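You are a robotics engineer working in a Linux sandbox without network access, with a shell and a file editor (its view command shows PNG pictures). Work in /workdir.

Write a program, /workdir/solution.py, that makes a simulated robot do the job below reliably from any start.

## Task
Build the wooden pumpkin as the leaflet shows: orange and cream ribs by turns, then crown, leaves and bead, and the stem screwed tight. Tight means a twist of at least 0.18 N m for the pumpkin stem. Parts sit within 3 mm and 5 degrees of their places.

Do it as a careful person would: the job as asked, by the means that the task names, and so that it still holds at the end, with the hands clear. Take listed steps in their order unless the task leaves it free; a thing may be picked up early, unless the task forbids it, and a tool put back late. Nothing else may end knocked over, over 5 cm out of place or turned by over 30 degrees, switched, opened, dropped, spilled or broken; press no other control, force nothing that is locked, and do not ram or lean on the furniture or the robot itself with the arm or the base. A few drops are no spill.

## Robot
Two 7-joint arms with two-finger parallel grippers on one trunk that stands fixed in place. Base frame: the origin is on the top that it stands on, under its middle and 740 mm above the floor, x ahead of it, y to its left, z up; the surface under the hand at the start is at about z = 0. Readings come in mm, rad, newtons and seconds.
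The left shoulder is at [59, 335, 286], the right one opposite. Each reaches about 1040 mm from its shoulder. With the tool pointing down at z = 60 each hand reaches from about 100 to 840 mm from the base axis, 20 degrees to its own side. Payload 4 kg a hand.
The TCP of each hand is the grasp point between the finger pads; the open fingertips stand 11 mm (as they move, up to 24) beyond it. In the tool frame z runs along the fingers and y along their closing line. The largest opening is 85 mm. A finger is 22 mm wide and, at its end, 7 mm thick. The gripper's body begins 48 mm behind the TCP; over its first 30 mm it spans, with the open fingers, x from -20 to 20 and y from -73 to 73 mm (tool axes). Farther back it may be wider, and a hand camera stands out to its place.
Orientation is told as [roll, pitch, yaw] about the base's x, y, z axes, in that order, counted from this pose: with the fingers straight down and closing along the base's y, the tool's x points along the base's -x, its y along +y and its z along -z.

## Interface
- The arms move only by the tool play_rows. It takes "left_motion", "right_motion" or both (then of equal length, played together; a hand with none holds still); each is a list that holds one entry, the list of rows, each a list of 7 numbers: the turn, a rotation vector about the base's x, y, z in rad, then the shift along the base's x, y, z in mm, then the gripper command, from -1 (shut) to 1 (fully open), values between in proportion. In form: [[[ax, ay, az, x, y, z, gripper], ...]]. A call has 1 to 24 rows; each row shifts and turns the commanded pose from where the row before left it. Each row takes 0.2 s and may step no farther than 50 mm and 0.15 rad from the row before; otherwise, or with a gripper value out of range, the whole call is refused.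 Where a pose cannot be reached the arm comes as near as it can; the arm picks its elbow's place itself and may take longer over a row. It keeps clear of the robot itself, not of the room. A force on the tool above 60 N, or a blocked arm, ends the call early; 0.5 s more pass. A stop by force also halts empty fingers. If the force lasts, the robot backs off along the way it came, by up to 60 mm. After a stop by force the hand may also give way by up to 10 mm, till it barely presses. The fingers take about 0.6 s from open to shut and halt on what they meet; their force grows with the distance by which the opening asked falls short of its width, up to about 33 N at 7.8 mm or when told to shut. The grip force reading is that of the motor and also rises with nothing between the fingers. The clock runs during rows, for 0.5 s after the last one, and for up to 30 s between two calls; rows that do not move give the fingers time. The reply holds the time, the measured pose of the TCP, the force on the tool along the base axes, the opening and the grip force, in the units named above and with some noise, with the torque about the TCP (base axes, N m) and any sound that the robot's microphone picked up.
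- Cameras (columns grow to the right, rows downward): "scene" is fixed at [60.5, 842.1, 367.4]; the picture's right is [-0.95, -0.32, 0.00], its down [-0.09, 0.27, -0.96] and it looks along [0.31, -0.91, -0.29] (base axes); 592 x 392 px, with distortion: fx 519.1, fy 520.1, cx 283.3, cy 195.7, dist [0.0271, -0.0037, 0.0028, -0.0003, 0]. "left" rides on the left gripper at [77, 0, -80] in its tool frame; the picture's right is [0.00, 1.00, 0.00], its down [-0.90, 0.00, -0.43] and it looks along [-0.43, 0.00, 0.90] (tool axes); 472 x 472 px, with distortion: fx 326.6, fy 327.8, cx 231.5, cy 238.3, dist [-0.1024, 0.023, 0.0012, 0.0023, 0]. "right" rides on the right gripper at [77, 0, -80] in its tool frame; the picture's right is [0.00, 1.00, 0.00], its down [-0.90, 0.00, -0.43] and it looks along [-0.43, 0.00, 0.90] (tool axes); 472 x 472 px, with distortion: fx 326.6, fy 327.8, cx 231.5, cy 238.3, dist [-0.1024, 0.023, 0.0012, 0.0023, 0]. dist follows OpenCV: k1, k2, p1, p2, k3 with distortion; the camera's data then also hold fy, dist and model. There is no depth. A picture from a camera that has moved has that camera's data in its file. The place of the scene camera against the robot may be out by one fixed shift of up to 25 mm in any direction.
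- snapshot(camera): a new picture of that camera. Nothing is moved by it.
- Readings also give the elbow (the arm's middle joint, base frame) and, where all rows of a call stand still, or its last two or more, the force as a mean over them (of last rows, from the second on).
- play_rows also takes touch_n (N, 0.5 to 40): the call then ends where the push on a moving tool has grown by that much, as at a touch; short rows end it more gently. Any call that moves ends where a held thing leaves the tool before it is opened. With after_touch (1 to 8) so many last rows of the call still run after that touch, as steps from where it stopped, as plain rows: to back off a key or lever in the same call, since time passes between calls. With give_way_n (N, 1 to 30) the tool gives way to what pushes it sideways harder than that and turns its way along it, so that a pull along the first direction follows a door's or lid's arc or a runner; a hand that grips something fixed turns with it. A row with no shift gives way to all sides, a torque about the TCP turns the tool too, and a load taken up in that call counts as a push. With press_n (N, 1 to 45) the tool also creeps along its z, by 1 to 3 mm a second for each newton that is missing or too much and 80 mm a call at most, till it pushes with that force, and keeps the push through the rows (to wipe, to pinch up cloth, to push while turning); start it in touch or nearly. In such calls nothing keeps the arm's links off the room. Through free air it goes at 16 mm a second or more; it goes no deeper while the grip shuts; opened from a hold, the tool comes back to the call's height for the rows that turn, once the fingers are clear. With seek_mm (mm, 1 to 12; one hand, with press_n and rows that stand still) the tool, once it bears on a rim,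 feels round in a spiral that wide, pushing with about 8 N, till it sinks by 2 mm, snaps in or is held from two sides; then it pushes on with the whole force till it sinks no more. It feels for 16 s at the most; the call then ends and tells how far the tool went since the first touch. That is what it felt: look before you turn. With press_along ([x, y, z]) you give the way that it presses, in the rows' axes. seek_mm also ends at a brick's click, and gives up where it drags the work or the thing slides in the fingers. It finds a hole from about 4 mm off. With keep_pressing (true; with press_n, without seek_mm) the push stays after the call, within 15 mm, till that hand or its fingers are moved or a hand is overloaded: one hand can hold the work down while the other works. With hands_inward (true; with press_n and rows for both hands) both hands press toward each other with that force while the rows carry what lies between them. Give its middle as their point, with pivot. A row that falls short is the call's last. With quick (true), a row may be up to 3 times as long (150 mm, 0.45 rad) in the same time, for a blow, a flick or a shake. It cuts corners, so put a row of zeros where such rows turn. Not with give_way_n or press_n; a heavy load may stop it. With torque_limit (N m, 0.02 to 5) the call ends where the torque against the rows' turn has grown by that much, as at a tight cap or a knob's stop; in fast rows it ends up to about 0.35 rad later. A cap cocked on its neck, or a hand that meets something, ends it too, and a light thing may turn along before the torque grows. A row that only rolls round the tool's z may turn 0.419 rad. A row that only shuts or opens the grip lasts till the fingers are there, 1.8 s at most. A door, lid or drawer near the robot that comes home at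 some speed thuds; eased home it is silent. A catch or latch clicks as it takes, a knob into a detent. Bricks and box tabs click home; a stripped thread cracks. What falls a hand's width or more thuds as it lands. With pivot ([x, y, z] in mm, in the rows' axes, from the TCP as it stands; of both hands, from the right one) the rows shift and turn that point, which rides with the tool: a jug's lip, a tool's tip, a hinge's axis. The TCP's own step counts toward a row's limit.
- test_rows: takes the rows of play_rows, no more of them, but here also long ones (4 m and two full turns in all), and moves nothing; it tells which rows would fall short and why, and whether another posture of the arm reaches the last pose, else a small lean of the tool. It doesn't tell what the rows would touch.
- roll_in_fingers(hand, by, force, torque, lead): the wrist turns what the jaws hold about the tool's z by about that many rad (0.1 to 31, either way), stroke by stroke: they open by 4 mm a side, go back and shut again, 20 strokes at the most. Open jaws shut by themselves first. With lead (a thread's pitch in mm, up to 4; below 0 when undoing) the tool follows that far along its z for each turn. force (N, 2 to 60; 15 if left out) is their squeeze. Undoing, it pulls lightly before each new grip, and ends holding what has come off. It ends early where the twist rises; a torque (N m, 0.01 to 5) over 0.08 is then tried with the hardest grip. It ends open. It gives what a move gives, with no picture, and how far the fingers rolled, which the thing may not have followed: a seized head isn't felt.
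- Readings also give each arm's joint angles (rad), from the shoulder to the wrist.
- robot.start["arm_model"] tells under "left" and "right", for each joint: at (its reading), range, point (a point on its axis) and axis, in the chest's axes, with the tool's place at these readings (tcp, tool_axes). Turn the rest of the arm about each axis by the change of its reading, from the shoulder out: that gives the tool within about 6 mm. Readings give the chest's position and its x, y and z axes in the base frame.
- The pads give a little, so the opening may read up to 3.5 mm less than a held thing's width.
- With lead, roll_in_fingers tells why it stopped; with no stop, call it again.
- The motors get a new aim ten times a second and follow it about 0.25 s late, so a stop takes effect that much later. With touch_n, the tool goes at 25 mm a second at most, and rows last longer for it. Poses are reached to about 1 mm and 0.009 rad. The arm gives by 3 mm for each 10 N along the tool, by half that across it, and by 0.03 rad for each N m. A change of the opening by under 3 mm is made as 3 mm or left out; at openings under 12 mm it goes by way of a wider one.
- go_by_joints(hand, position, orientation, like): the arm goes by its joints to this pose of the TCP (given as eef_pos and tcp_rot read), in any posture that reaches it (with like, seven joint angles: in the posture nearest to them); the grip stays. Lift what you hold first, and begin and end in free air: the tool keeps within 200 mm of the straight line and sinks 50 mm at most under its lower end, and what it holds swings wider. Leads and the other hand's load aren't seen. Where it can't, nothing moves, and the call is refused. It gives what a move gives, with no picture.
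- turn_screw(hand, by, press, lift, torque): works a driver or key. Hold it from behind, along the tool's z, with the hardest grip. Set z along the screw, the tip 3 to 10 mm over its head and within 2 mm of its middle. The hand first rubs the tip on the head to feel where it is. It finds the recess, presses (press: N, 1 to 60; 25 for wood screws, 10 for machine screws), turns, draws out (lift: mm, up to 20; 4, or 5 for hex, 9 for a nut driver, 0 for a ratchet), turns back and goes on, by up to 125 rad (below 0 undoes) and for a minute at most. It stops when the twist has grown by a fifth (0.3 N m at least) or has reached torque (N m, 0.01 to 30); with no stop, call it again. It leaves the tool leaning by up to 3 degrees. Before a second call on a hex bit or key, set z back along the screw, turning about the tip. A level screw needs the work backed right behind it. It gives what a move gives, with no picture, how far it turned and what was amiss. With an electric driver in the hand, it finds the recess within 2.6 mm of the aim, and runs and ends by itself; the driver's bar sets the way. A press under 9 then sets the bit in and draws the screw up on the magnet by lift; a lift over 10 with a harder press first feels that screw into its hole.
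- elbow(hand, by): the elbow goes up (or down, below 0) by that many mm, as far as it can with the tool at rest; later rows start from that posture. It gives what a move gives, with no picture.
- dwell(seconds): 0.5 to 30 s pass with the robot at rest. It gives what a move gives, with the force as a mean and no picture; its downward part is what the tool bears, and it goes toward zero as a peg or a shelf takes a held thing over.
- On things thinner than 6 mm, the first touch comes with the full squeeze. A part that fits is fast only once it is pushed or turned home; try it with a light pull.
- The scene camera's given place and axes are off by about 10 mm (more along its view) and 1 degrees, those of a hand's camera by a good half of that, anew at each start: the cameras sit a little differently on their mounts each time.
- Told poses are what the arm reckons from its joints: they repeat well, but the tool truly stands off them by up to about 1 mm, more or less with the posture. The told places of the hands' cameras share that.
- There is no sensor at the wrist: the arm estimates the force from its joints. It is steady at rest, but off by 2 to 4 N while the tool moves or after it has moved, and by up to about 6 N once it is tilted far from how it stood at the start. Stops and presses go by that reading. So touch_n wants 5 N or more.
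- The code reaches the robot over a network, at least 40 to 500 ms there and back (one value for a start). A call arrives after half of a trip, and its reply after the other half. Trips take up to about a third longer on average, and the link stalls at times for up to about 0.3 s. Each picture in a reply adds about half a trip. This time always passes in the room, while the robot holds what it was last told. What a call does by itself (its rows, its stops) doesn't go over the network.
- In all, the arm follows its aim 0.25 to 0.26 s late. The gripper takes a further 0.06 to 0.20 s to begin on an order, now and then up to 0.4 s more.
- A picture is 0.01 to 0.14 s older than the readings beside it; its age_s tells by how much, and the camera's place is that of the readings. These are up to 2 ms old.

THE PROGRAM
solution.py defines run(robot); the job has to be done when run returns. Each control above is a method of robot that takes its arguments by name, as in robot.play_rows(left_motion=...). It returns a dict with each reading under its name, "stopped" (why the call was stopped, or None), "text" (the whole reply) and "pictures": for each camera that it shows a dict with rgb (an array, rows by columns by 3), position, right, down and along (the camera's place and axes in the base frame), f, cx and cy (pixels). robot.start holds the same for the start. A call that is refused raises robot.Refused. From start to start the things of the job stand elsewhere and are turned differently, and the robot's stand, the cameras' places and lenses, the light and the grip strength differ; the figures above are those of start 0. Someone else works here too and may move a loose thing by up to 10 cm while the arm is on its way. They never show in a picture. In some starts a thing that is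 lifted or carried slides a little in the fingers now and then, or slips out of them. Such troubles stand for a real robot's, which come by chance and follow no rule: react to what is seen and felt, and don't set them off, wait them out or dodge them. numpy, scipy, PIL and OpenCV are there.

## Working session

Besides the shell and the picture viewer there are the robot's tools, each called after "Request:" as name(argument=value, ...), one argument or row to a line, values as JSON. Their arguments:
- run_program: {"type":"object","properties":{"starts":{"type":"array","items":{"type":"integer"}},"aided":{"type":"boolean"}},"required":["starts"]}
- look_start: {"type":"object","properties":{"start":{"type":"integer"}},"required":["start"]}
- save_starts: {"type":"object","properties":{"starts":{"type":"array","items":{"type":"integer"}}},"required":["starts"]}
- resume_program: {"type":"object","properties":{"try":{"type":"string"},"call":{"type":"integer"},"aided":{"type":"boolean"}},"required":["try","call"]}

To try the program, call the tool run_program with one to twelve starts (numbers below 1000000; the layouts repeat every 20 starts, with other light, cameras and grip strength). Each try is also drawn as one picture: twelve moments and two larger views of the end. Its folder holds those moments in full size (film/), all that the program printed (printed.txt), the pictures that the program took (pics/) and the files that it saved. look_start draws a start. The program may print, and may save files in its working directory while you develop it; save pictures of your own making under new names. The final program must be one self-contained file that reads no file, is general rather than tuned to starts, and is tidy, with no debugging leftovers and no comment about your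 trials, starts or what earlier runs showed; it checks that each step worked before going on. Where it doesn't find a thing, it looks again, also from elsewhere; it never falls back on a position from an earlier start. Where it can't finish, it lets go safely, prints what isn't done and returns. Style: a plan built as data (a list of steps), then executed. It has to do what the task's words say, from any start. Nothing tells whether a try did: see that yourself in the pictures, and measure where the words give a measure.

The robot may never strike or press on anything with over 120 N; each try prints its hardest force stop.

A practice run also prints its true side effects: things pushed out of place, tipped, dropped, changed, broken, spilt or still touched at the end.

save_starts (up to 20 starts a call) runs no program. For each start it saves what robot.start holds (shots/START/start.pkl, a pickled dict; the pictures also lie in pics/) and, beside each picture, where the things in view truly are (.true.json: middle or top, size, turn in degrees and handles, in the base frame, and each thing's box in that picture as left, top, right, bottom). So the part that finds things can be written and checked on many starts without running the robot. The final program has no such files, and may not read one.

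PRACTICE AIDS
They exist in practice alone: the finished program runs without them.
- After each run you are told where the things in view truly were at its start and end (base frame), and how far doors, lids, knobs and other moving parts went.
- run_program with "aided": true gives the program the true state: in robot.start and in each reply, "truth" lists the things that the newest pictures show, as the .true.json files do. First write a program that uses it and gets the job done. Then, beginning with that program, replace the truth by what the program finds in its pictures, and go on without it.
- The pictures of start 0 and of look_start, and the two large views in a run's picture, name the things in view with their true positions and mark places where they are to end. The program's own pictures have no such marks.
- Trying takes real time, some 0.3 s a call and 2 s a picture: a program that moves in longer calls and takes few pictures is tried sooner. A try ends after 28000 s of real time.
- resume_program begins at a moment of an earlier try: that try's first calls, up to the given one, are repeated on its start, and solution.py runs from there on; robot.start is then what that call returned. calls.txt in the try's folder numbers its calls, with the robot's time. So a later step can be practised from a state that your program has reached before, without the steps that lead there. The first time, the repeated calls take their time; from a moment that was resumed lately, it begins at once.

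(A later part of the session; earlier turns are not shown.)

Request:
run_program(
  starts=[260,261,262,263,264,265,266,267,268,269,270,271],
  aided=false,
)

```text
start 260: the program ran to its end; ended at 1256 s after 608 calls; force stops 0; side effects: none; picture: runs/033_start260/film.png
truly, at the start (base frame, mm): pumpkin base middle [251.0, -18.0, 92.0], turned 150.0 degrees; orange rib middle [216.0, 282.0, 69.0], turned -90.0 degrees; orange rib middle [258.0, 282.0, 69.0], turned -90.0 degrees; orange rib middle [300.0, 282.0, 69.0], turned -90.0 degrees; orange rib middle [342.0, 282.0, 69.0], turned -90.0 degrees; orange rib middle [384.0, 282.0, 69.0], turned -90.0 degrees; cream rib middle [216.0, -183.0, 69.0], turned 90.0 degrees; cream rib middle [258.0, -183.0, 69.0], turned 90.0 degrees; cream rib middle [300.0, -183.0, 69.0], turned 90.0 degrees; cream rib middle [342.0, -183.0, 69.0], turned 90.0 degrees; cream rib middle [384.0, -183.0, 69.0], turned 90.0 degrees; crown disc middle [521.0, 295.0, 6.0], turned -165.0 degrees; large leaf middle [394.0, 387.0, 4.0], turned -164.0 degrees; small leaf middle [345.0, -400.0, 4.0], turned -70.0 degrees; pumpkin stem middle [400.0, -477.0, 12.0], turned -122.0 degrees; leaflet middle [625.0, -23.0, 133.0], turned -88.0 degrees
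truly, at the end (base frame, mm): pumpkin base middle [205.0, -67.0, 92.0], turned 151.0 degrees; orange rib middle [247.0, -28.0, 79.0], turned 43.0 degrees; orange rib middle [148.0, -73.0, 79.0], turned -173.0 degrees; orange rib middle [254.0, -94.0, 79.0], turned -29.0 degrees; orange rib middle [194.0, -122.0, 79.0], turned -101.0 degrees; orange rib middle [181.0, -15.0, 79.0], turned 115.0 degrees; cream rib middle [163.0, -105.0, 79.0], turned -137.0 degrees; cream rib middle [229.0, -118.0, 79.0], turned -65.0 degrees; cream rib middle [155.0, -38.0, 79.0], turned 150.0 degrees; cream rib middle [216.0, -11.0, 79.0], turned 79.0 degrees; cream rib middle [261.0, -60.0, 79.0], turned 7.0 degrees; crown disc middle [205.0, -67.0, 140.0], turned 133.0 degrees; large leaf middle [179.0, -65.0, 150.0], turned 177.0 degrees; small leaf middle [217.0, -81.0, 158.0], turned -52.0 degrees; wooden bead middle [205.0, -66.0, 169.0], turned 4.0 degrees; pumpkin stem middle [205.0, -67.0, 198.0], turned -27.0 degrees

start 261: the program ran to its end; ended at 1071 s after 629 calls; force stops 0; side effects: none; picture: runs/033_start261/film.png
truly, at the start (base frame, mm): pumpkin base middle [180.0, 53.0, 92.0], turned -30.0 degrees; orange rib middle [216.0, 282.0, 69.0], turned -90.0 degrees; orange rib middle [258.0, 282.0, 69.0], turned -90.0 degrees; orange rib middle [300.0, 282.0, 69.0], turned -90.0 degrees; orange rib middle [342.0, 282.0, 69.0], turned -90.0 degrees; orange rib middle [384.0, 282.0, 69.0], turned -90.0 degrees; cream rib middle [216.0, -183.0, 69.0], turned 90.0 degrees; cream rib middle [258.0, -183.0, 69.0], turned 90.0 degrees; cream rib middle [300.0, -183.0, 69.0], turned 90.0 degrees; cream rib middle [342.0, -183.0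, 69.0], turned 90.0 degrees; cream rib middle [384.0, -183.0, 69.0], turned 90.0 degrees; crown disc middle [102.0, 429.0, 6.0], turned 179.0 degrees; large leaf middle [350.0, 590.0, 4.0], turned 121.0 degrees; pumpkin stem middle [396.0, -471.0, 12.0], turned 49.0 degrees; leaflet middle [616.0, 31.0, 133.0], turned -103.0 degrees
truly, at the end (base frame, mm): pumpkin base middle [219.0, 9.0, 92.0], turned -33.0 degrees; orange rib middle [263.0, 45.0, 79.0], turned 39.0 degrees; orange rib middle [266.0, -22.0, 79.0], turned -33.0 degrees; orange rib middle [204.0, -45.0, 79.0], turned -106.0 degrees; orange rib middle [199.0, 63.0, 79.0], turned 111.0 degrees; orange rib middle [162.0, 8.0, 79.0], turned -178.0 degrees; cream rib middle [174.0, -26.0, 79.0], turned -142.0 degrees; cream rib middle [239.0, -44.0, 79.0], turned -69.0 degrees; cream rib middle [234.0, 64.0, 79.0], turned 75.0 degrees; cream rib middle [172.0, 41.0, 79.0], turned 147.0 degrees; cream rib middle [276.0, 12.0, 79.0], turned 3.0 degrees; crown disc middle [219.0, 10.0, 140.0], turned 157.0 degrees; large leaf middle [243.0, 23.0, 150.0], turned 28.0 degrees; small leaf middle [202.0, 16.0, 158.0], turned 158.0 degrees; wooden bead middle [220.0, 10.0, 169.0], turned -54.0 degrees; pumpkin stem middle [219.0, 10.0, 198.0], turned 173.0 degrees

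start 262: the program ran to its end; ended at 1171 s after 653 calls; force stops 0; side effects: none; picture: runs/033_start262/film.png
truly, at the start (base frame, mm): pumpkin base middle [358.0, 114.0, 92.0], turned 7.0 degrees; orange rib middle [216.0, 282.0, 69.0], turned -90.0 degrees; orange rib middle [258.0, 282.0, 69.0], turned -90.0 degrees; orange rib middle [300.0, 282.0, 69.0], turned -90.0 degrees; orange rib middle [342.0, 282.0, 69.0], turned -90.0 degrees; orange rib middle [384.0, 282.0, 69.0], turned -90.0 degrees; cream rib middle [216.0, -183.0, 69.0], turned 90.0 degrees; cream rib middle [258.0, -183.0, 69.0], turned 90.0 degrees; cream rib middle [300.0, -183.0, 69.0], turned 90.0 degrees; cream rib middle [342.0, -183.0, 69.0], turned 90.0 degrees; cream rib middle [384.0, -183.0, 69.0], turned 90.0 degrees; crown disc middle [113.0, 138.0, 6.0], turned -140.0 degrees; large leaf middle [386.0, 417.0, 4.0], turned -120.0 degrees; small leaf middle [224.0, -383.0, 4.0], turned 34.0 degrees; wooden bead middle [241.0, -306.0, 7.0], turned 165.0 degrees; pumpkin stem middle [407.0, -345.0, 12.0], turned 85.0 degrees
truly, at the end (base frame, mm): pumpkin base middle [358.0, 115.0, 92.0], turned -2.0 degrees; orange rib middle [311.0, 83.0, 79.0], turned -146.0 degrees; orange rib middle [377.0, 168.0, 79.0], turned 70.0 degrees; orange rib middle [415.0, 113.0, 79.0], turned -2.0 degrees; orange rib middle [374.0, 60.0, 79.0], turned -74.0 degrees; orange rib middle [313.0, 149.0, 79.0], turned 142.0 degrees; cream rib middle [405.0, 147.0, 79.0], turned 34.0 degrees; cream rib middle [342.0, 169.0, 79.0], turned 106.0 degrees; cream rib middle [403.0, 80.0, 79.0], turned -38.0 degrees; cream rib middle [339.0, 61.0, 79.0], turned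 -109.0 degrees; cream rib middle [301.0, 116.0, 79.0], turned 178.0 degrees; crown disc middle [359.0, 115.0, 140.0], turned 179.0 degrees; large leaf middle [333.0, 104.0, 150.0], turned -157.0 degrees; small leaf middle [374.0, 106.0, 158.0], turned -30.0 degrees; wooden bead middle [358.0, 115.0, 169.0], turned 119.0 degrees; pumpkin stem middle [358.0, 115.0, 198.0], turned 171.0 degrees

start 263: the program ran to its end; ended at 1255 s after 599 calls; force stops 0; side effects: none; picture: runs/033_start263/film.png
truly, at the start (base frame, mm): pumpkin base middle [202.0, -50.0, 92.0], turned -49.0 degrees; orange rib middle [216.0, 182.0, 69.0], turned -90.0 degrees; orange rib middle [258.0, 182.0, 69.0], turned -90.0 degrees; orange rib middle [300.0, 182.0, 69.0], turned -90.0 degrees; orange rib middle [342.0, 182.0, 69.0], turned -90.0 degrees; orange rib middle [384.0, 182.0, 69.0], turned -90.0 degrees; cream rib middle [216.0, -283.0, 69.0], turned 90.0 degrees; cream rib middle [258.0, -283.0, 69.0], turned 90.0 degrees; cream rib middle [300.0, -283.0, 69.0], turned 90.0 degrees; cream rib middle [342.0, -283.0, 69.0], turned 90.0 degrees; cream rib middle [384.0, -283.0, 69.0], turned 90.0 degrees; crown disc middle [107.0, 114.0, 6.0], turned -72.0 degrees; large leaf middle [226.0, 398.0, 4.0], turned 144.0 degrees; small leaf middle [120.0, -552.0, 4.0], turned 29.0 degrees; wooden bead middle [306.0, -422.0, 7.0], turned -71.0 degrees; pumpkin stem middle [283.0, -555.0, 12.0], turned 156.0 degrees
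truly, at the end (base frame, mm): pumpkin base middle [141.0, -134.0, 92.0], turned -55.0 degrees; orange rib middle [175.0, -89.0, 79.0], turned 53.0 degrees; orange rib middle [195.0, -153.0, 79.0], turned -19.0 degrees; orange rib middle [86.0, -151.0, 79.0], turned -163.0 degrees; orange rib middle [140.0, -191.0, 79.0], turned -91.0 degrees; orange rib middle [108.0, -88.0, 79.0], turned 125.0 degrees; cream rib middle [216.0, -283.0, 69.0], turned 90.0 degrees; cream rib middle [174.0, -181.0, 79.0], turned -55.0 degrees; cream rib middle [142.0, -77.0, 79.0], turned 89.0 degrees; cream rib middle [196.0, -117.0, 79.0], turned 17.0 degrees; cream rib middle [87.0, -115.0, 79.0], turned 161.0 degrees; crown disc middle [107.0, 114.0, 6.0], turned -72.0 degrees; large leaf middle [226.0, 398.0, 4.0], turned 144.0 degrees; small leaf middle [120.0, -552.0, 4.0], turned 29.0 degrees; wooden bead middle [306.0, -422.0, 7.0], turned -71.0 degrees; pumpkin stem middle [283.0, -555.0, 12.0], turned 156.0 degrees
Stopped: no hand has a way to bring the cream rib 5.
Not done: bring cream rib 5, check_ribs crown, bring crown, bring large leaf, straighten large leaf, bring small leaf, straighten small leaf, bring bead, bring stem, tighten stem

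start 264: the program ran to its end; ended at 1133 s after 626 calls; force stops 0; side effects: none; picture: runs/033_start264/film.png
truly, at the start (base frame, mm): pumpkin base middle [183.0, 16.0, 92.0], turned -127.0 degrees; orange rib middle [166.0, 232.0, 69.0], turned -90.0 degrees; orange rib middle [208.0, 232.0, 69.0], turned -90.0 degrees; orange rib middle [250.0, 232.0, 69.0], turned -90.0 degrees; orange rib middle [292.0, 232.0, 69.0], turned -90.0 degrees; orange rib middle [334.0, 232.0, 69.0], turned -90.0 degrees; cream rib middle [166.0, -233.0, 69.0], turned 90.0 degrees; cream rib middle [208.0, -233.0, 69.0], turned 90.0 degrees; cream rib middle [250.0, -233.0, 69.0], turned 90.0 degrees; cream rib middle [292.0, -233.0, 69.0], turned 90.0 degrees; cream rib middle [334.0, -233.0, 69.0], turned 90.0 degrees; large leaf middle [409.0, 397.0, 4.0], turned 100.0 degrees; small leaf middle [191.0, -358.0, 4.0], turned 79.0 degrees; wooden bead middle [247.0, -390.0, 7.0], turned -179.0 degrees; pumpkin stem middle [342.0, -374.0, 12.0], turned 14.0 degrees; leaflet middle [541.0, -91.0, 133.0], turned -84.0 degrees
truly, at the end (base frame, mm): pumpkin base middle [242.0, 41.0, 92.0], turned -131.0 degrees; orange rib middle [187.0, 28.0, 79.0], turned -167.0 degrees; orange rib middle [279.0, 84.0, 79.0], turned 49.0 degrees; orange rib middle [295.0, 19.0, 79.0], turned -22.0 degrees; orange rib middle [238.0, -15.0, 79.0], turned -95.0 degrees; orange rib middle [213.0, 90.0, 79.0], turned 121.0 degrees; cream rib middle [205.0, -2.0, 79.0], turned -131.0 degrees; cream rib middle [247.0, 98.0, 79.0], turned 85.0 degrees; cream rib middle [298.0, 54.0, 79.0], turned 13.0 degrees; cream rib middle [272.0, -7.0, 79.0], turned -58.0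 degrees; cream rib middle [190.0, 63.0, 79.0], turned 157.0 degrees; crown disc middle [243.0, 41.0, 140.0], turned 110.0 degrees; large leaf middle [263.0, 57.0, 150.0], turned 39.0 degrees; small leaf middle [225.0, 44.0, 158.0], turned 169.0 degrees; wooden bead middle [243.0, 41.0, 169.0], turned 147.0 degrees; pumpkin stem middle [242.0, 41.0, 198.0], turned -173.0 degrees

start 265: the program ran to its end; ended at 1155 s after 611 calls; force stops 0; side effects: none; picture: runs/033_start265/film.png
truly, at the start (base frame, mm): pumpkin base middle [318.0, 281.0, 92.0], turned -7.0 degrees; orange rib middle [208.0, 532.0, 69.0], turned -90.0 degrees; orange rib middle [250.0, 532.0, 69.0], turned -90.0 degrees; orange rib middle [292.0, 532.0, 69.0], turned -90.0 degrees; orange rib middle [334.0, 532.0, 69.0], turned -90.0 degrees; cream rib middle [166.0, 67.0, 69.0], turned 90.0 degrees; cream rib middle [208.0, 67.0, 69.0], turned 90.0 degrees; cream rib middle [250.0, 67.0, 69.0], turned 90.0 degrees; cream rib middle [292.0, 67.0, 69.0], turned 90.0 degrees; cream rib middle [334.0, 67.0, 69.0], turned 90.0 degrees; crown disc middle [198.0, 718.0, 6.0], turned 34.0 degrees; large leaf middle [346.0, 840.0, 4.0], turned -7.0 degrees; small leaf middle [102.0, 38.0, 4.0], turned 98.0 degrees; wooden bead middle [206.0, -123.0, 7.0], turned 172.0 degrees; pumpkin stem middle [232.0, -195.0, 12.0], turned 23.0 degrees; leaflet middle [522.0, 235.0, 133.0], turned -90.0 degrees
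truly, at the end (base frame, mm): pumpkin base middle [317.0, 281.0, 92.0], turned -8.0 degrees; orange rib middle [368.0, 307.0, 79.0], turned 28.0 degrees; orange rib middle [358.0, 241.0, 79.0], turned -45.0 degrees; orange rib middle [292.0, 230.0, 79.0], turned -116.0 degrees; orange rib middle [308.0, 337.0, 79.0], turned 100.0 degrees; orange rib middle [261.0, 289.0, 79.0], turned 172.0 degrees; cream rib middle [267.0, 254.0, 79.0], turned -152.0 degrees; cream rib middle [277.0, 321.0, 79.0], turned 136.0 degrees; cream rib middle [343.0, 331.0, 79.0], turned 63.0 degrees; cream rib middle [326.0, 225.0, 79.0], turned -81.0 degrees; cream rib middle [374.0, 272.0, 79.0], turned -8.0 degrees; crown disc middle [318.0, 280.0, 140.0], turned 57.0 degrees; large leaf middle [301.0, 259.0, 150.0], turned -128.0 degrees; small leaf middle [336.0, 281.0, 158.0], turned 1.0 degrees; wooden bead middle [317.0, 280.0, 169.0], turned -131.0 degrees; pumpkin stem middle [317.0, 281.0, 198.0], turned 167.0 degrees

start 266: the program ran to its end; ended at 1600 s after 866 calls; force stops 0; side effects: none; picture: runs/033_start266/film.png
truly, at the start (base frame, mm): pumpkin base middle [377.0, -98.0, 92.0], turned -37.0 degrees; orange rib middle [167.0, -134.0, 69.0], turned 0.0 degrees; orange rib middle [167.0, -92.0, 69.0], turned 0.0 degrees; orange rib middle [167.0, -50.0, 69.0], turned 0.0 degrees; orange rib middle [167.0, -8.0, 69.0], turned 0.0 degrees; orange rib middle [167.0, 34.0, 69.0], turned 0.0 degrees; cream rib middle [633.0, -134.0, 69.0], turned 180.0 degrees; cream rib middle [633.0, -92.0, 69.0], turned 180.0 degrees; cream rib middle [633.0, -50.0, 69.0], turned 180.0 degrees; cream rib middle [633.0, -8.0, 69.0], turned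 180.0 degrees; cream rib middle [633.0, 34.0, 69.0], turned 180.0 degrees; crown disc middle [109.0, 168.0, 6.0], turned 111.0 degrees; large leaf middle [1.0, -114.0, 4.0], turned -166.0 degrees; small leaf middle [813.0, -240.0, 4.0], turned 142.0 degrees; wooden bead middle [757.0, 72.0, 7.0], turned -78.0 degrees; pumpkin stem middle [892.0, -31.0, 12.0], turned -38.0 degrees
truly, at the end (base frame, mm): pumpkin base middle [377.0, -98.0, 92.0], turned -37.0 degrees; orange rib middle [359.0, -152.0, 79.0], turned -108.0 degrees; orange rib middle [360.0, -44.0, 79.0], turned 108.0 degrees; orange rib middle [423.0, -133.0, 79.0], turned -37.0 degrees; orange rib middle [320.0, -98.0, 79.0], turned 179.0 degrees; orange rib middle [424.0, -66.0, 79.0], turned 35.0 degrees; cream rib middle [331.0, -131.0, 79.0], turned -145.0 degrees; cream rib middle [394.0, -153.0, 79.0], turned -73.0 degrees; cream rib middle [434.0, -100.0, 79.0], turned -1.0 degrees; cream rib middle [332.0, -64.0, 79.0], turned 143.0 degrees; cream rib middle [396.0, -45.0, 79.0], turned 70.0 degrees; crown disc middle [377.0, -99.0, 140.0], turned 60.0 degrees; large leaf middle [365.0, -123.0, 150.0], turned -119.0 degrees; small leaf middle [395.0, -97.0, 158.0], turned 8.0 degrees; wooden bead middle [377.0, -99.0, 169.0], turned 125.0 degrees; pumpkin stem middle [377.0, -98.0, 198.0], turned -19.0 degrees

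start 267: the program ran to its end; ended at 1143 s after 638 calls; force stops 0; side effects: none; picture: runs/033_start267/film.png
truly, at the start (base frame, mm): pumpkin base middle [258.0, -360.0, 92.0], turned 146.0 degrees; orange rib middle [165.0, -142.0, 69.0], turned -45.0 degrees; orange rib middle [195.0, -113.0, 69.0], turned -45.0 degrees; orange rib middle [224.0, -83.0, 69.0], turned -45.0 degrees; orange rib middle [254.0, -53.0, 69.0], turned -45.0 degrees; orange rib middle [284.0, -24.0, 69.0], turned -45.0 degrees; cream rib middle [494.0, -471.0, 69.0], turned 135.0 degrees; cream rib middle [524.0, -442.0, 69.0], turned 135.0 degrees; cream rib middle [553.0, -412.0, 69.0], turned 135.0 degrees; cream rib middle [583.0, -382.0, 69.0], turned 135.0 degrees; cream rib middle [613.0, -352.0, 69.0], turned 135.0 degrees; crown disc middle [-50.0, -176.0, 6.0], turned 94.0 degrees; small leaf middle [481.0, -678.0, 4.0], turned -79.0 degrees; wooden bead middle [718.0, -542.0, 7.0], turned 45.0 degrees; pumpkin stem middle [773.0, -450.0, 12.0], turned 158.0 degrees; leaflet middle [511.0, -18.0, 133.0], turned -53.0 degrees
truly, at the end (base frame, mm): pumpkin base middle [258.0, -360.0, 92.0], turned 146.0 degrees; orange rib middle [302.0, -325.0, 79.0], turned 38.0 degrees; orange rib middle [305.0, -392.0, 79.0], turned -34.0 degrees; orange rib middle [242.0, -415.0, 79.0], turned -106.0 degrees; orange rib middle [238.0, -307.0, 79.0], turned 110.0 degrees; orange rib middle [201.0, -362.0, 79.0], turned -178.0 degrees; cream rib middle [211.0, -328.0, 79.0], turned 146.0 degrees; cream rib middle [213.0, -395.0, 79.0], turned -142.0 degrees; cream rib middle [274.0, -305.0, 79.0], turned 74.0 degrees; cream rib middle [277.0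, -414.0, 79.0], turned -70.0 degrees; cream rib middle [315.0, -358.0, 79.0], turned 2.0 degrees; crown disc middle [258.0, -360.0, 140.0], turned -169.0 degrees; large leaf middle [281.0, -347.0, 150.0], turned 28.0 degrees; small leaf middle [241.0, -352.0, 158.0], turned 157.0 degrees; wooden bead middle [259.0, -360.0, 169.0], turned -81.0 degrees; pumpkin stem middle [258.0, -360.0, 198.0], turned -109.0 degrees

start 268: the program ran to its end; ended at 1364 s after 730 calls; force stops 0; side effects: none; picture: runs/033_start268/film.png
truly, at the start (base frame, mm): pumpkin base middle [251.0, 271.0, 92.0], turned -45.0 degrees; orange rib middle [216.0, 532.0, 69.0], turned -90.0 degrees; orange rib middle [258.0, 532.0, 69.0], turned -90.0 degrees; orange rib middle [300.0, 532.0, 69.0], turned -90.0 degrees; orange rib middle [342.0, 532.0, 69.0], turned -90.0 degrees; orange rib middle [384.0, 532.0, 69.0], turned -90.0 degrees; cream rib middle [216.0, 67.0, 69.0], turned 90.0 degrees; cream rib middle [258.0, 67.0, 69.0], turned 90.0 degrees; cream rib middle [300.0, 67.0, 69.0], turned 90.0 degrees; cream rib middle [342.0, 67.0, 69.0], turned 90.0 degrees; cream rib middle [384.0, 67.0, 69.0], turned 90.0 degrees; crown disc middle [71.0, 555.0, 6.0], turned 81.0 degrees; large leaf middle [360.0, 689.0, 4.0], turned 160.0 degrees; small leaf middle [271.0, -147.0, 4.0], turned -136.0 degrees; wooden bead middle [309.0, -73.0, 7.0], turned 87.0 degrees; pumpkin stem middle [475.0, -162.0, 12.0], turned -108.0 degrees
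truly, at the end (base frame, mm): pumpkin base middle [250.0, 272.0, 92.0], turned -55.0 degrees; orange rib middle [304.0, 253.0, 79.0], turned -19.0 degrees; orange rib middle [249.0, 215.0, 79.0], turned -91.0 degrees; orange rib middle [284.0, 317.0, 79.0], turned 53.0 degrees; orange rib middle [195.0, 255.0, 79.0], turned -163.0 degrees; cream rib middle [196.0, 290.0, 79.0], turned 161.0 degrees; cream rib middle [250.0, 329.0, 79.0], turned 89.0 degrees; cream rib middle [216.0, 226.0, 79.0], turned -127.0 degrees; cream rib middle [304.0, 289.0, 79.0], turned 17.0 degrees; cream rib middle [283.0, 225.0, 79.0], turned -55.0 degrees; crown disc middle [249.0, 272.0, 140.0], turned -16.0 degrees; large leaf middle [272.0, 259.0, 150.0], turned -30.0 degrees; small leaf middle [246.0, 290.0, 158.0], turned 100.0 degrees; wooden bead middle [249.0, 271.0, 169.0], turned 37.0 degrees; pumpkin stem middle [250.0, 272.0, 198.0], turned 169.0 degrees

start 269: the program ran to its end; ended at 1119 s after 649 calls; force stops 0; side effects: none; picture: runs/033_start269/film.png
truly, at the start (base frame, mm): pumpkin base middle [217.0, 350.0, 92.0], turned -42.0 degrees; orange rib middle [216.0, 532.0, 69.0], turned -90.0 degrees; orange rib middle [258.0, 532.0, 69.0], turned -90.0 degrees; orange rib middle [300.0, 532.0, 69.0], turned -90.0 degrees; orange rib middle [342.0, 532.0, 69.0], turned -90.0 degrees; orange rib middle [384.0, 532.0, 69.0], turned -90.0 degrees; cream rib middle [216.0, 67.0, 69.0], turned 90.0 degrees; cream rib middle [258.0, 67.0, 69.0], turned 90.0 degrees; cream rib middle [300.0, 67.0, 69.0], turned 90.0 degrees; cream rib middle [342.0, 67.0, 69.0], turned 90.0 degrees; cream rib middle [384.0, 67.0, 69.0], turned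 90.0 degrees; crown disc middle [90.0, 570.0, 6.0], turned 99.0 degrees; large leaf middle [228.0, 668.0, 4.0], turned 93.0 degrees; wooden bead middle [432.0, 115.0, 7.0], turned 33.0 degrees; pumpkin stem middle [191.0, -114.0, 12.0], turned -176.0 degrees; leaflet middle [577.0, 261.0, 133.0], turned -94.0 degrees
truly, at the end (base frame, mm): pumpkin base middle [255.0, 361.0, 92.0], turned -50.0 degrees; orange rib middle [310.0, 347.0, 79.0], turned -14.0 degrees; orange rib middle [286.0, 409.0, 79.0], turned 57.0 degrees; orange rib middle [259.0, 304.0, 79.0], turned -86.0 degrees; orange rib middle [218.0, 404.0, 79.0], turned 130.0 degrees; orange rib middle [202.0, 340.0, 79.0], turned -158.0 degrees; cream rib middle [200.0, 375.0, 79.0], turned 166.0 degrees; cream rib middle [225.0, 313.0, 79.0], turned -122.0 degrees; cream rib middle [251.0, 418.0, 79.0], turned 94.0 degrees; cream rib middle [291.0, 317.0, 79.0], turned -50.0 degrees; cream rib middle [308.0, 382.0, 79.0], turned 22.0 degrees; crown disc middle [255.0, 360.0, 140.0], turned 57.0 degrees; large leaf middle [273.0, 380.0, 150.0], turned 47.0 degrees; small leaf middle [237.0, 361.0, 158.0], turned 176.0 degrees; wooden bead middle [255.0, 360.0, 169.0], turned 63.0 degrees; pumpkin stem middle [255.0, 361.0, 198.0], turned 78.0 degrees

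start 270: the program ran to its end; ended at 1746 s after 723 calls; force stops 0; side effects: none; picture: runs/033_start270/film.png
truly, at the start (base frame, mm): pumpkin base middle [377.0, 270.0, 92.0], turned 102.0 degrees; orange rib middle [494.0, 471.0, 69.0], turned -135.0 degrees; orange rib middle [524.0, 442.0, 69.0], turned -135.0 degrees; orange rib middle [553.0, 412.0, 69.0], turned -135.0 degrees; orange rib middle [583.0, 382.0, 69.0], turned -135.0 degrees; orange rib middle [613.0, 353.0, 69.0], turned -135.0 degrees; cream rib middle [165.0, 142.0, 69.0], turned 45.0 degrees; cream rib middle [195.0, 113.0, 69.0], turned 45.0 degrees; cream rib middle [224.0, 83.0, 69.0], turned 45.0 degrees; cream rib middle [254.0, 53.0, 69.0], turned 45.0 degrees; cream rib middle [284.0, 24.0, 69.0], turned 45.0 degrees; crown disc middle [416.0, 595.0, 6.0], turned 125.0 degrees; large leaf middle [711.0, 507.0, 4.0], turned -121.0 degrees; small leaf middle [78.0, 62.0, 4.0], turned -15.0 degrees; leaflet middle [592.0, 67.0, 133.0], turned -139.0 degrees
truly, at the end (base frame, mm): pumpkin base middle [377.0, 270.0, 92.0], turned 102.0 degrees; orange rib middle [433.0, 265.0, 79.0], turned -5.0 degrees; orange rib middle [389.0, 215.0, 79.0], turned -78.0 degrees; orange rib middle [400.0, 323.0, 79.0], turned 66.0 degrees; orange rib middle [328.0, 241.0, 79.0], turned -150.0 degrees; orange rib middle [334.0, 308.0, 79.0], turned 139.0 degrees; cream rib middle [320.0, 276.0, 79.0], turned 175.0 degrees; cream rib middle [364.0, 326.0, 79.0], turned 103.0 degrees; cream rib middle [426.0, 299.0, 79.0], turned 30.0 degrees; cream rib middle [419.0, 232.0, 79.0], turned -42.0 degrees; crown disc middle [377.0, 271.0, 140.0], turned 77.0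 degrees; large leaf middle [352.0, 261.0, 150.0], turned -159.0 degrees
Stopped: the small leaf is not to be found.
Not done: bring small leaf, straighten small leaf, bring bead, bring stem, tighten stem

start 271: the program ran to its end; ended at 1080 s after 625 calls; force stops 0; side effects: none; picture: runs/033_start271/film.png
truly, at the start (base frame, mm): pumpkin base middle [176.0, 59.0, 92.0], turned 177.0 degrees; orange rib middle [216.0, 282.0, 69.0], turned -90.0 degrees; orange rib middle [258.0, 282.0, 69.0], turned -90.0 degrees; orange rib middle [300.0, 282.0, 69.0], turned -90.0 degrees; orange rib middle [342.0, 282.0, 69.0], turned -90.0 degrees; orange rib middle [384.0, 282.0, 69.0], turned -90.0 degrees; cream rib middle [216.0, -183.0, 69.0], turned 90.0 degrees; cream rib middle [258.0, -183.0, 69.0], turned 90.0 degrees; cream rib middle [300.0, -183.0, 69.0], turned 90.0 degrees; cream rib middle [342.0, -183.0, 69.0], turned 90.0 degrees; cream rib middle [384.0, -183.0, 69.0], turned 90.0 degrees; crown disc middle [226.0, 459.0, 6.0], turned 160.0 degrees; large leaf middle [451.0, 450.0, 4.0], turned -175.0 degrees; small leaf middle [213.0, -307.0, 4.0], turned 165.0 degrees; wooden bead middle [353.0, -296.0, 7.0], turned 67.0 degrees; pumpkin stem middle [348.0, -374.0, 12.0], turned -108.0 degrees
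truly, at the end (base frame, mm): pumpkin base middle [178.0, 58.0, 92.0], turned 168.0 degrees; orange rib middle [230.0, 81.0, 79.0], turned 24.0 degrees; orange rib middle [217.0, 16.0, 79.0], turned -48.0 degrees; orange rib middle [150.0, 8.0, 79.0], turned -120.0 degrees; orange rib middle [123.0, 69.0, 79.0], turned 168.0 degrees; orange rib middle [172.0, 114.0, 79.0], turned 96.0 degrees; cream rib middle [126.0, 34.0, 79.0], turned -156.0 degrees; cream rib middle [207.0, 107.0, 79.0], turned 60.0 degrees; cream rib middle [185.0, 1.0, 79.0], turned -84.0 degrees; cream rib middle [140.0, 100.0, 79.0], turned 132.0 degrees; cream rib middle [234.0, 46.0, 79.0], turned -11.0 degrees; crown disc middle [179.0, 58.0, 140.0], turned 139.0 degrees; large leaf middle [181.0, 84.0, 150.0], turned 86.0 degrees; small leaf middle [165.0, 46.0, 158.0], turned -142.0 degrees; wooden bead middle [179.0, 58.0, 169.0], turned 90.0 degrees; pumpkin stem middle [178.0, 58.0, 198.0], turned 71.0 degrees
```

```bash
cd /workdir && ls runs/033_start263 runs/033_start263/pics | head -30; ls runs/033_start263/pics | wc -l; head -5 runs/033_start263/calls.txt | cut -c1-300; cat runs/033_start263/pics/$(ls runs/033_start263/pics | grep json | sed -n 20p) | head -50 | tr -d '\n '
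```

```text
runs/033_start263:
calls.txt
film
film.png
pics
printed.txt
solution.py

runs/033_start263/pics:
000_left.json
000_left.png
000_right.json
000_right.png
000_scene.json
000_scene.png
009_left.json
009_left.png
013_left.json
013_left.png
017_left.json
017_left.png
020_left.json
020_left.png
024_left.json
024_left.png
029_right.json
029_right.png
033_right.json
033_right.png
037_right.json
228
1 1.6 s play_rows
2 4.1 s go_by_joints
3 5.1 s play_rows
4 20.2 s go_by_joints
5 21.4 s play_rows
{"position":[203.1,-99.6,286.1],"right":[-0.9142,0.223,0.3383],"down":[0.263,0.9618,0.0765],"along":[-0.3082,0.1589,-0.9379],"f":326.6,"cx":231.5,"cy":238.3,"fy":327.8,"dist":[-0.1024,0.023,0.0012,0.0023,0],"model":"radial","age_s":0.038}
```

View /workdir/runs/033_start263/film.png

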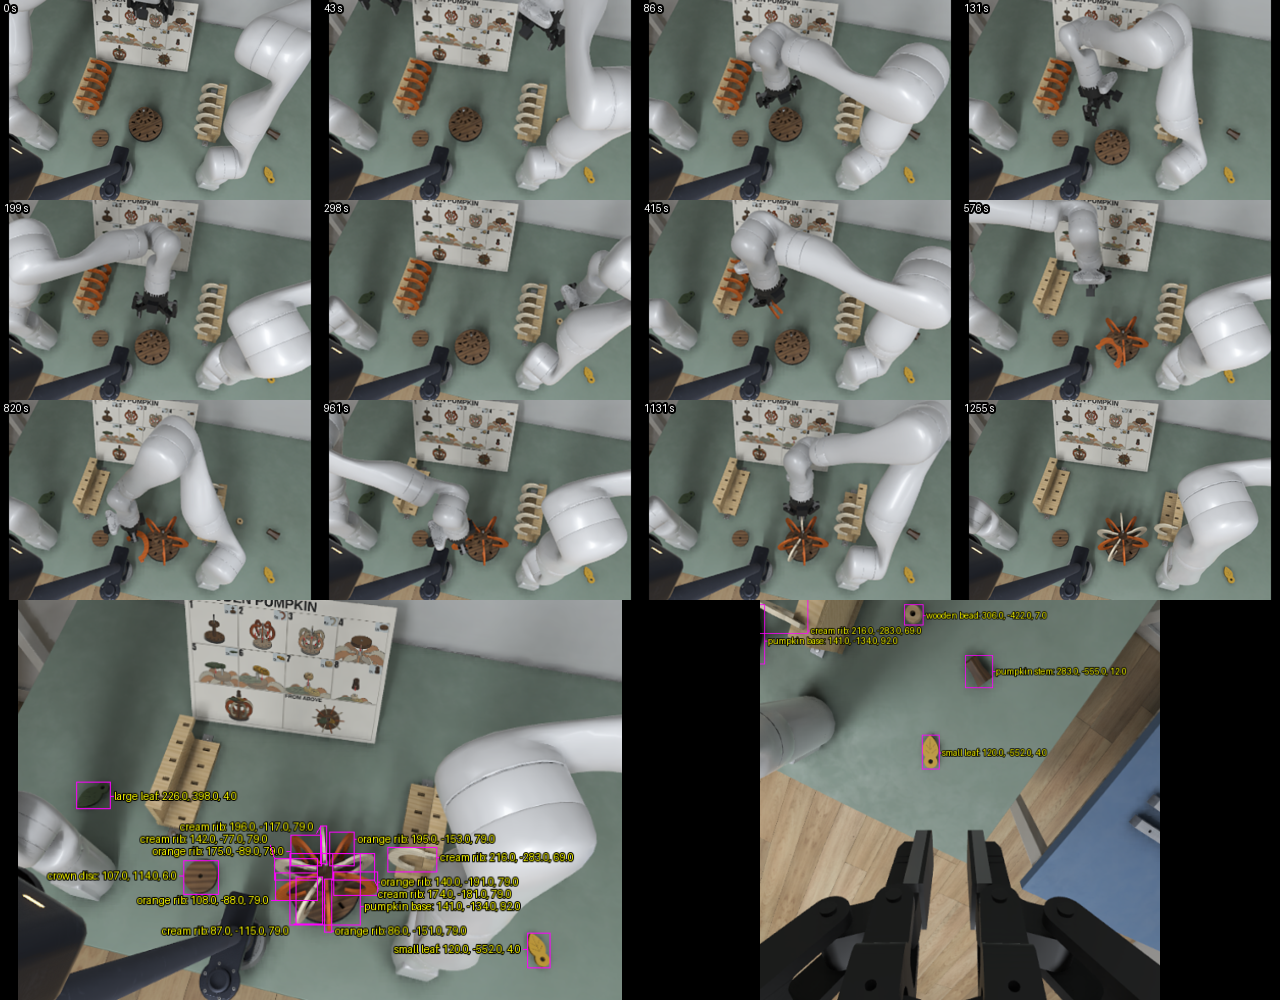

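View /workdir/runs/033_start270/film.png

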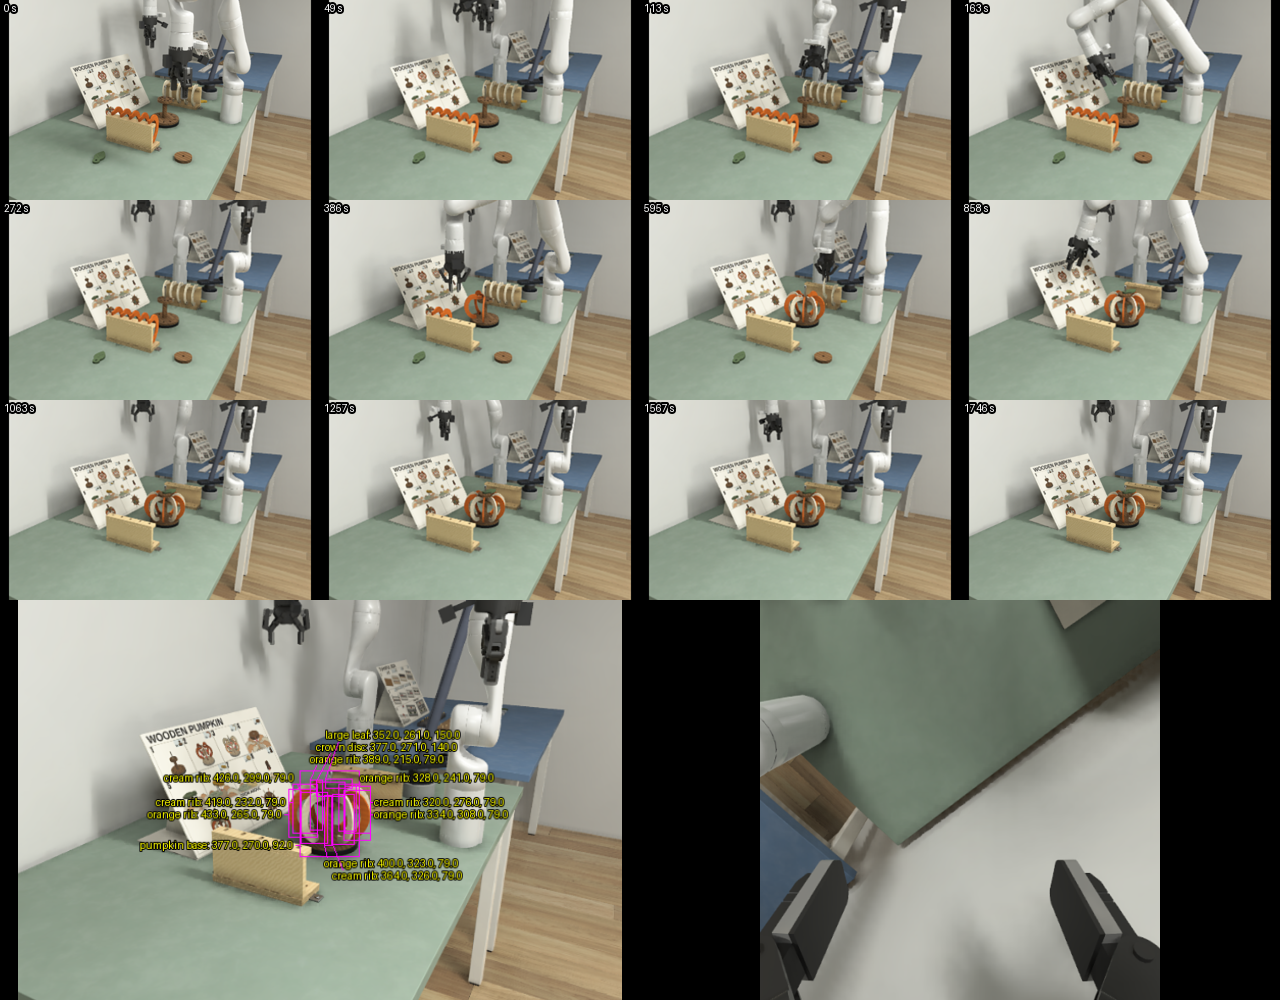

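```bash
cd /workdir && cat > dev/upics.py <<'EOF'
# python dev/upics.py RUN out cols scale lo-hi|n ... : pictures of an unaided run by call number
import sys,glob,cv2,numpy as np,os
run,out,cols,sc=sys.argv[1],sys.argv[2],int(sys.argv[3]),float(sys.argv[4])
F={int(os.path.basename(f).split('_')[0]):f for f in glob.glob(f'/workdir/runs/{run}/pics/*.png')}
ns=[]
for a in sys.argv[5:]:
    if '-' in a: lo,hi=map(int,a.split('-')); ns+=sorted(n for n in F if lo<=n<=hi)
    else: ns.append(min(F,key=lambda n:abs(n-int(a))))
ims=[]
for n in ns:
    im=cv2.resize(cv2.imread(F[n]),None,fx=sc,fy=sc,interpolation=cv2.INTER_AREA if sc<1 else cv2.INTER_CUBIC); cv2.putText(im,os.path.basename(F[n])[:-4],(4,16),0,.55,(0,255,255),2); ims.append(im)
while len(ims)%cols: ims.append(ims[0]*0)
cv2.imwrite(out,np.vstack([np.hstack(ims[i:i+cols]) for i in range(0,len(ims),cols)])); print(ns)
EOF
awk '$2>760 && $2<960' runs/033_start270/calls.txt | tr '\n' ';' | cut -c1-2500; ls runs/033_start270/pics/*.png | xargs -n1 basename | tr '\n' ' ' | sed 's/.png//g' | tail -c 1300
```

```text
405 764.5 s play_rows;406 769.0 s play_rows;407 773.5 s play_rows;408 774.7 s dwell;409 774.8 s snapshot;410 776.2 s play_rows;411 778.3 s play_rows;412 779.2 s play_rows;413 784.4 s play_rows;414 785.3 s play_rows;415 786.1 s play_rows;416 789.0 s play_rows;417 790.2 s play_rows;418 791.7 s play_rows;419 795.4 s play_rows;420 796.5 s dwell;421 796.7 s snapshot;422 802.4 s play_rows;423 803.5 s dwell;424 803.7 s snapshot;425 812.2 s play_rows;426 815.1 s play_rows;427 816.2 s dwell;428 816.4 s snapshot;429 824.3 s play_rows;430 825.3 s play_rows;431 830.2 s play_rows;432 831.3 s dwell;433 831.5 s snapshot;434 839.4 s play_rows;435 842.4 s play_rows;436 843.6 s dwell;437 843.8 s snapshot;438 852.8 s play_rows;439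 858.2 s play_rows;440 859.4 s dwell;441 859.5 s snapshot;442 869.5 s play_rows;443 870.6 s play_rows;444 871.8 s dwell;445 871.9 s snapshot;446 881.9 s play_rows;447 883.0 s dwell;448 883.2 s snapshot;449 888.5 s play_rows;450 889.7 s dwell;451 889.9 s snapshot;452 901.5 s play_rows;453 906.7 s play_rows;454 907.8 s dwell;455 908.0 s snapshot;456 915.8 s play_rows;457 917.0 s dwell;458 917.2 s snapshot;459 925.5 s play_rows;460 926.7 s dwell;461 926.9 s snapshot;462 933.1 s play_rows;463 934.2 s dwell;464 934.4 s snapshot;465 943.7 s play_rows;466 944.9 s play_rows;467 946.1 s dwell;468 946.2 s snapshot;469 953.5 s play_rows;470 954.7 s dwell;471 954.9 s snapshot;
ft 090_left 095_left 101_left 106_left 110_left 114_left 117_left 121_left 126_right 129_right 132_right 138_left 147_left 151_left 163_left 167_left 176_left 180_left 187_left 191_left 201_left 205_left 211_left 217_left 225_left 230_left 239_left 245_left 254_left 259_left 265_left 269_left 278_left 282_left 291_left 298_left 306_left 310_left 322_left 326_left 335_left 339_left 348_left 352_left 361_left 365_left 372_left 376_left 385_left 389_left 398_left 403_left 411_left 414_left 424_left 430_left 438_left 441_left 449_left 455_right 467_right 470_right 475_right 480_left 484_left 489_left 493_left 496_left 499_left 504_left 507_left 510_left 513_left 517_left 521_left 525_left 528_left 531_left 534_left 540_right 544_right 549_right 553_right 558_right 563_left 566_left 570_left 573_left 577_left 582_left 585_left 589_left 592_left 596_right 601_right 604_right 609_right 613_right 617_right 622_right 626_right 631_right 634_right 637_right 641_left 644_left 648_left 654_right 657_right 661_left 664_left 667_left 670_left 675_left 678_left 682_left 685_left 688_left 691_left 694_left 698_left 703_left 706_left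 710_left 714_left 717_left 721_left 728_right 733_left 737_left 742_left 746_left 749_left 754_left 757_left 761_left 764_left 768_right 773_left 777_left 783_right 
```

```bash
cd /workdir && python dev/upics.py 033_start270 /tmp/p.png 6 0.65 438-528
```

```text
[438, 441, 449, 455, 467, 470, 475, 480, 484, 489, 493, 496, 499, 504, 507, 510, 513, 517, 521, 525, 528]
```

View /tmp/p.png

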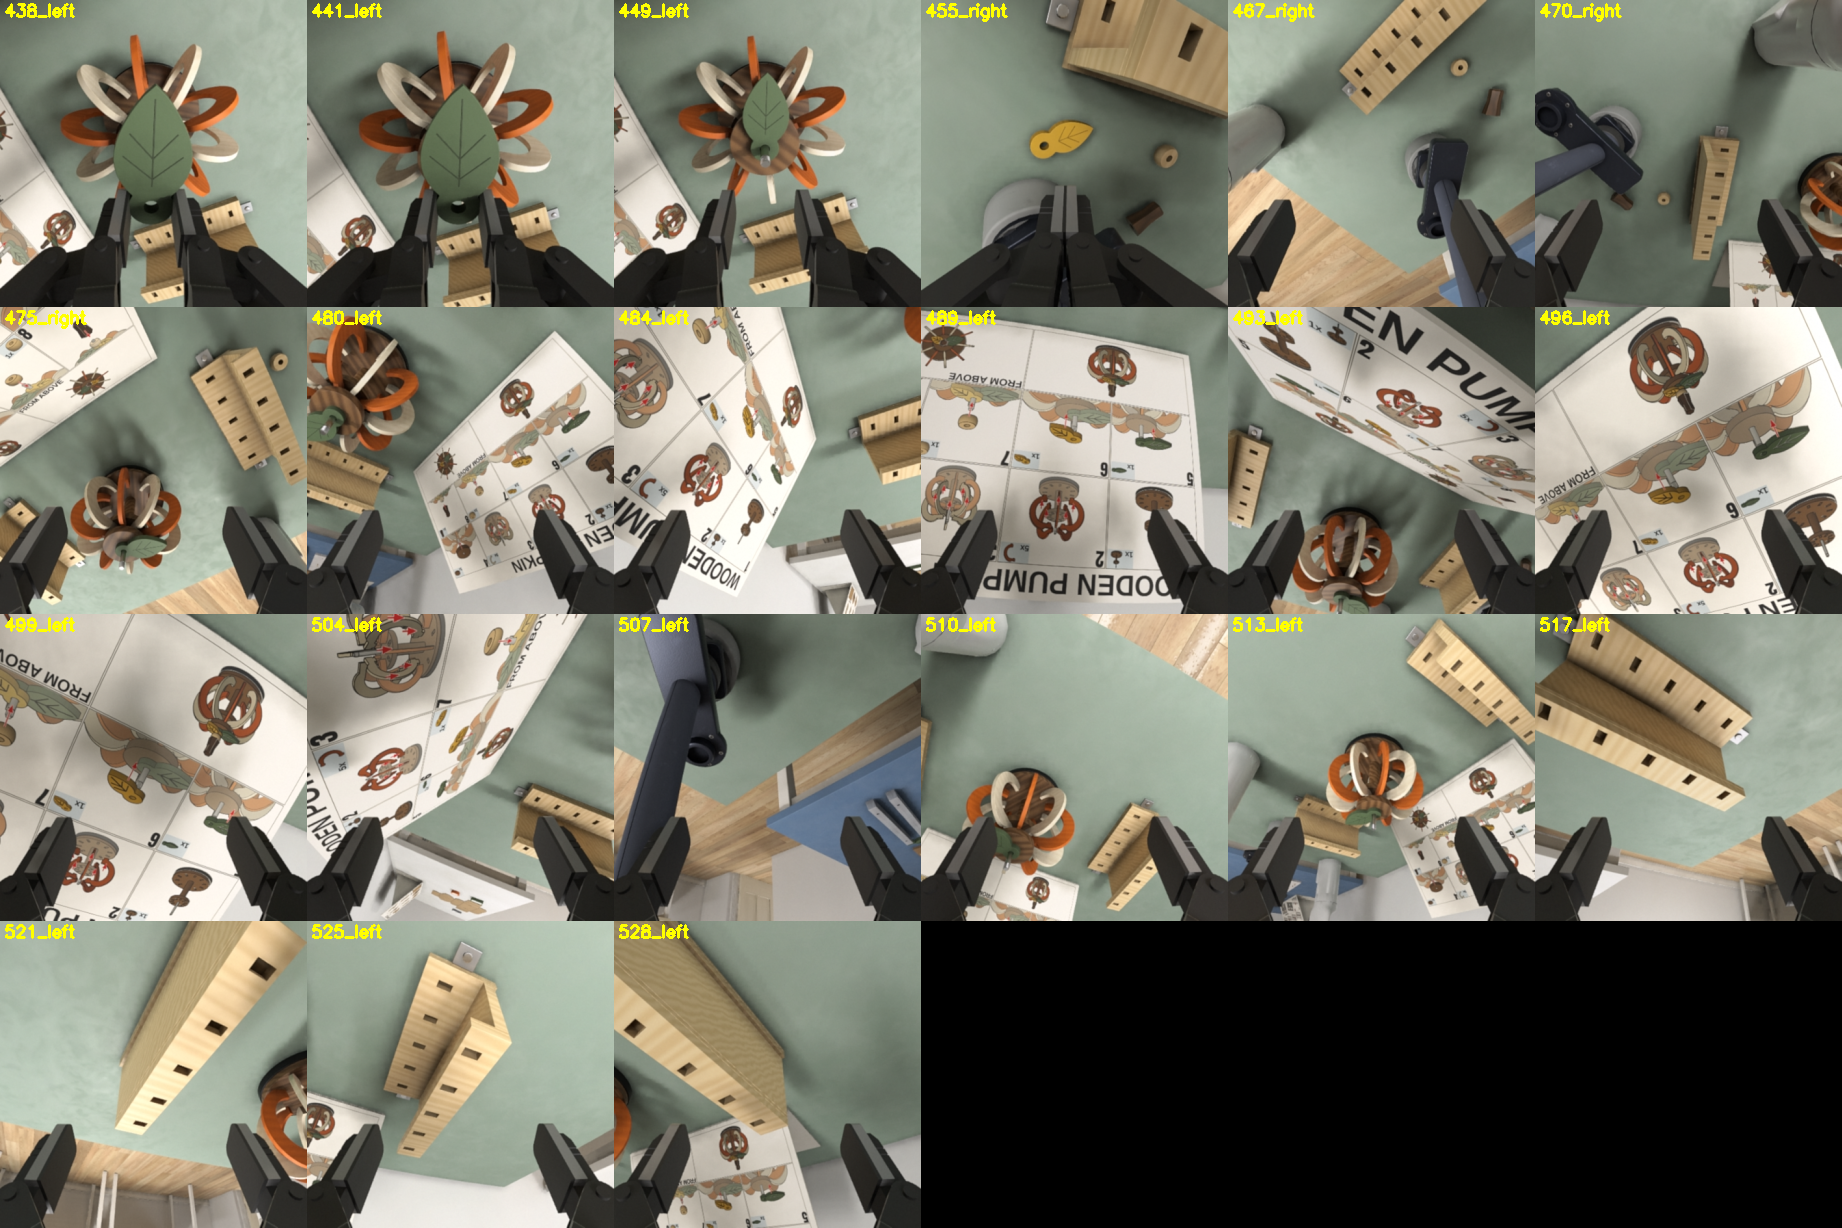

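```bash
cd /workdir && python dev/upics.py 033_start270 /tmp/p.png 3 1.3 455 467 470; for n in 455_right 467_right 470_right; do cat runs/033_start270/pics/$n.json | tr -d '\n ' | cut -c1-170; echo; done; ls runs/033_start270/film; python dev/upics.py 033_start270 /tmp/q.png 10 0.4 531-790
```

```text
[455, 467, 470]
{"position":[74.1,154.6,187.9],"right":[0.8397,-0.4612,0.2868],"down":[-0.5431,-0.7112,0.4465],"along":[-0.0019,-0.5306,-0.8476],"f":326.6,"cx":231.5,"cy":238.3,"fy":327.

{"position":[186.9,106.2,386.3],"right":[0.0074,-1.0,-0.003],"down":[-0.9006,-0.008,0.4346],"along":[-0.4346,-0.0005,-0.9007],"f":326.6,"cx":231.5,"cy":238.3,"fy":327.8,"

{"position":[-17.7,180.3,387.1],"right":[0.6435,0.7654,-0.001],"down":[0.6914,-0.5808,0.4299],"along":[0.3285,-0.2774,-0.9028],"f":326.6,"cx":231.5,"cy":238.3,"fy":327.8,

00_0s.png
01_49s.png
02_113s.png
03_163s.png
04_272s.png
05_386s.png
06_595s.png
07_858s.png
08_1063s.png
09_1257s.png
10_1567s.png
11_1746s.png
[531, 534, 540, 544, 549, 553, 558, 563, 566, 570, 573, 577, 582, 585, 589, 592, 596, 601, 604, 609, 613, 617, 622, 626, 631, 634, 637, 641, 644, 648, 654, 657, 661, 664, 667, 670, 675, 678, 682, 685, 688, 691, 694, 698, 703, 706, 710, 714, 717, 721, 728, 733, 737, 742, 746, 749, 754, 757, 761, 764, 768, 773, 777, 783]
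```

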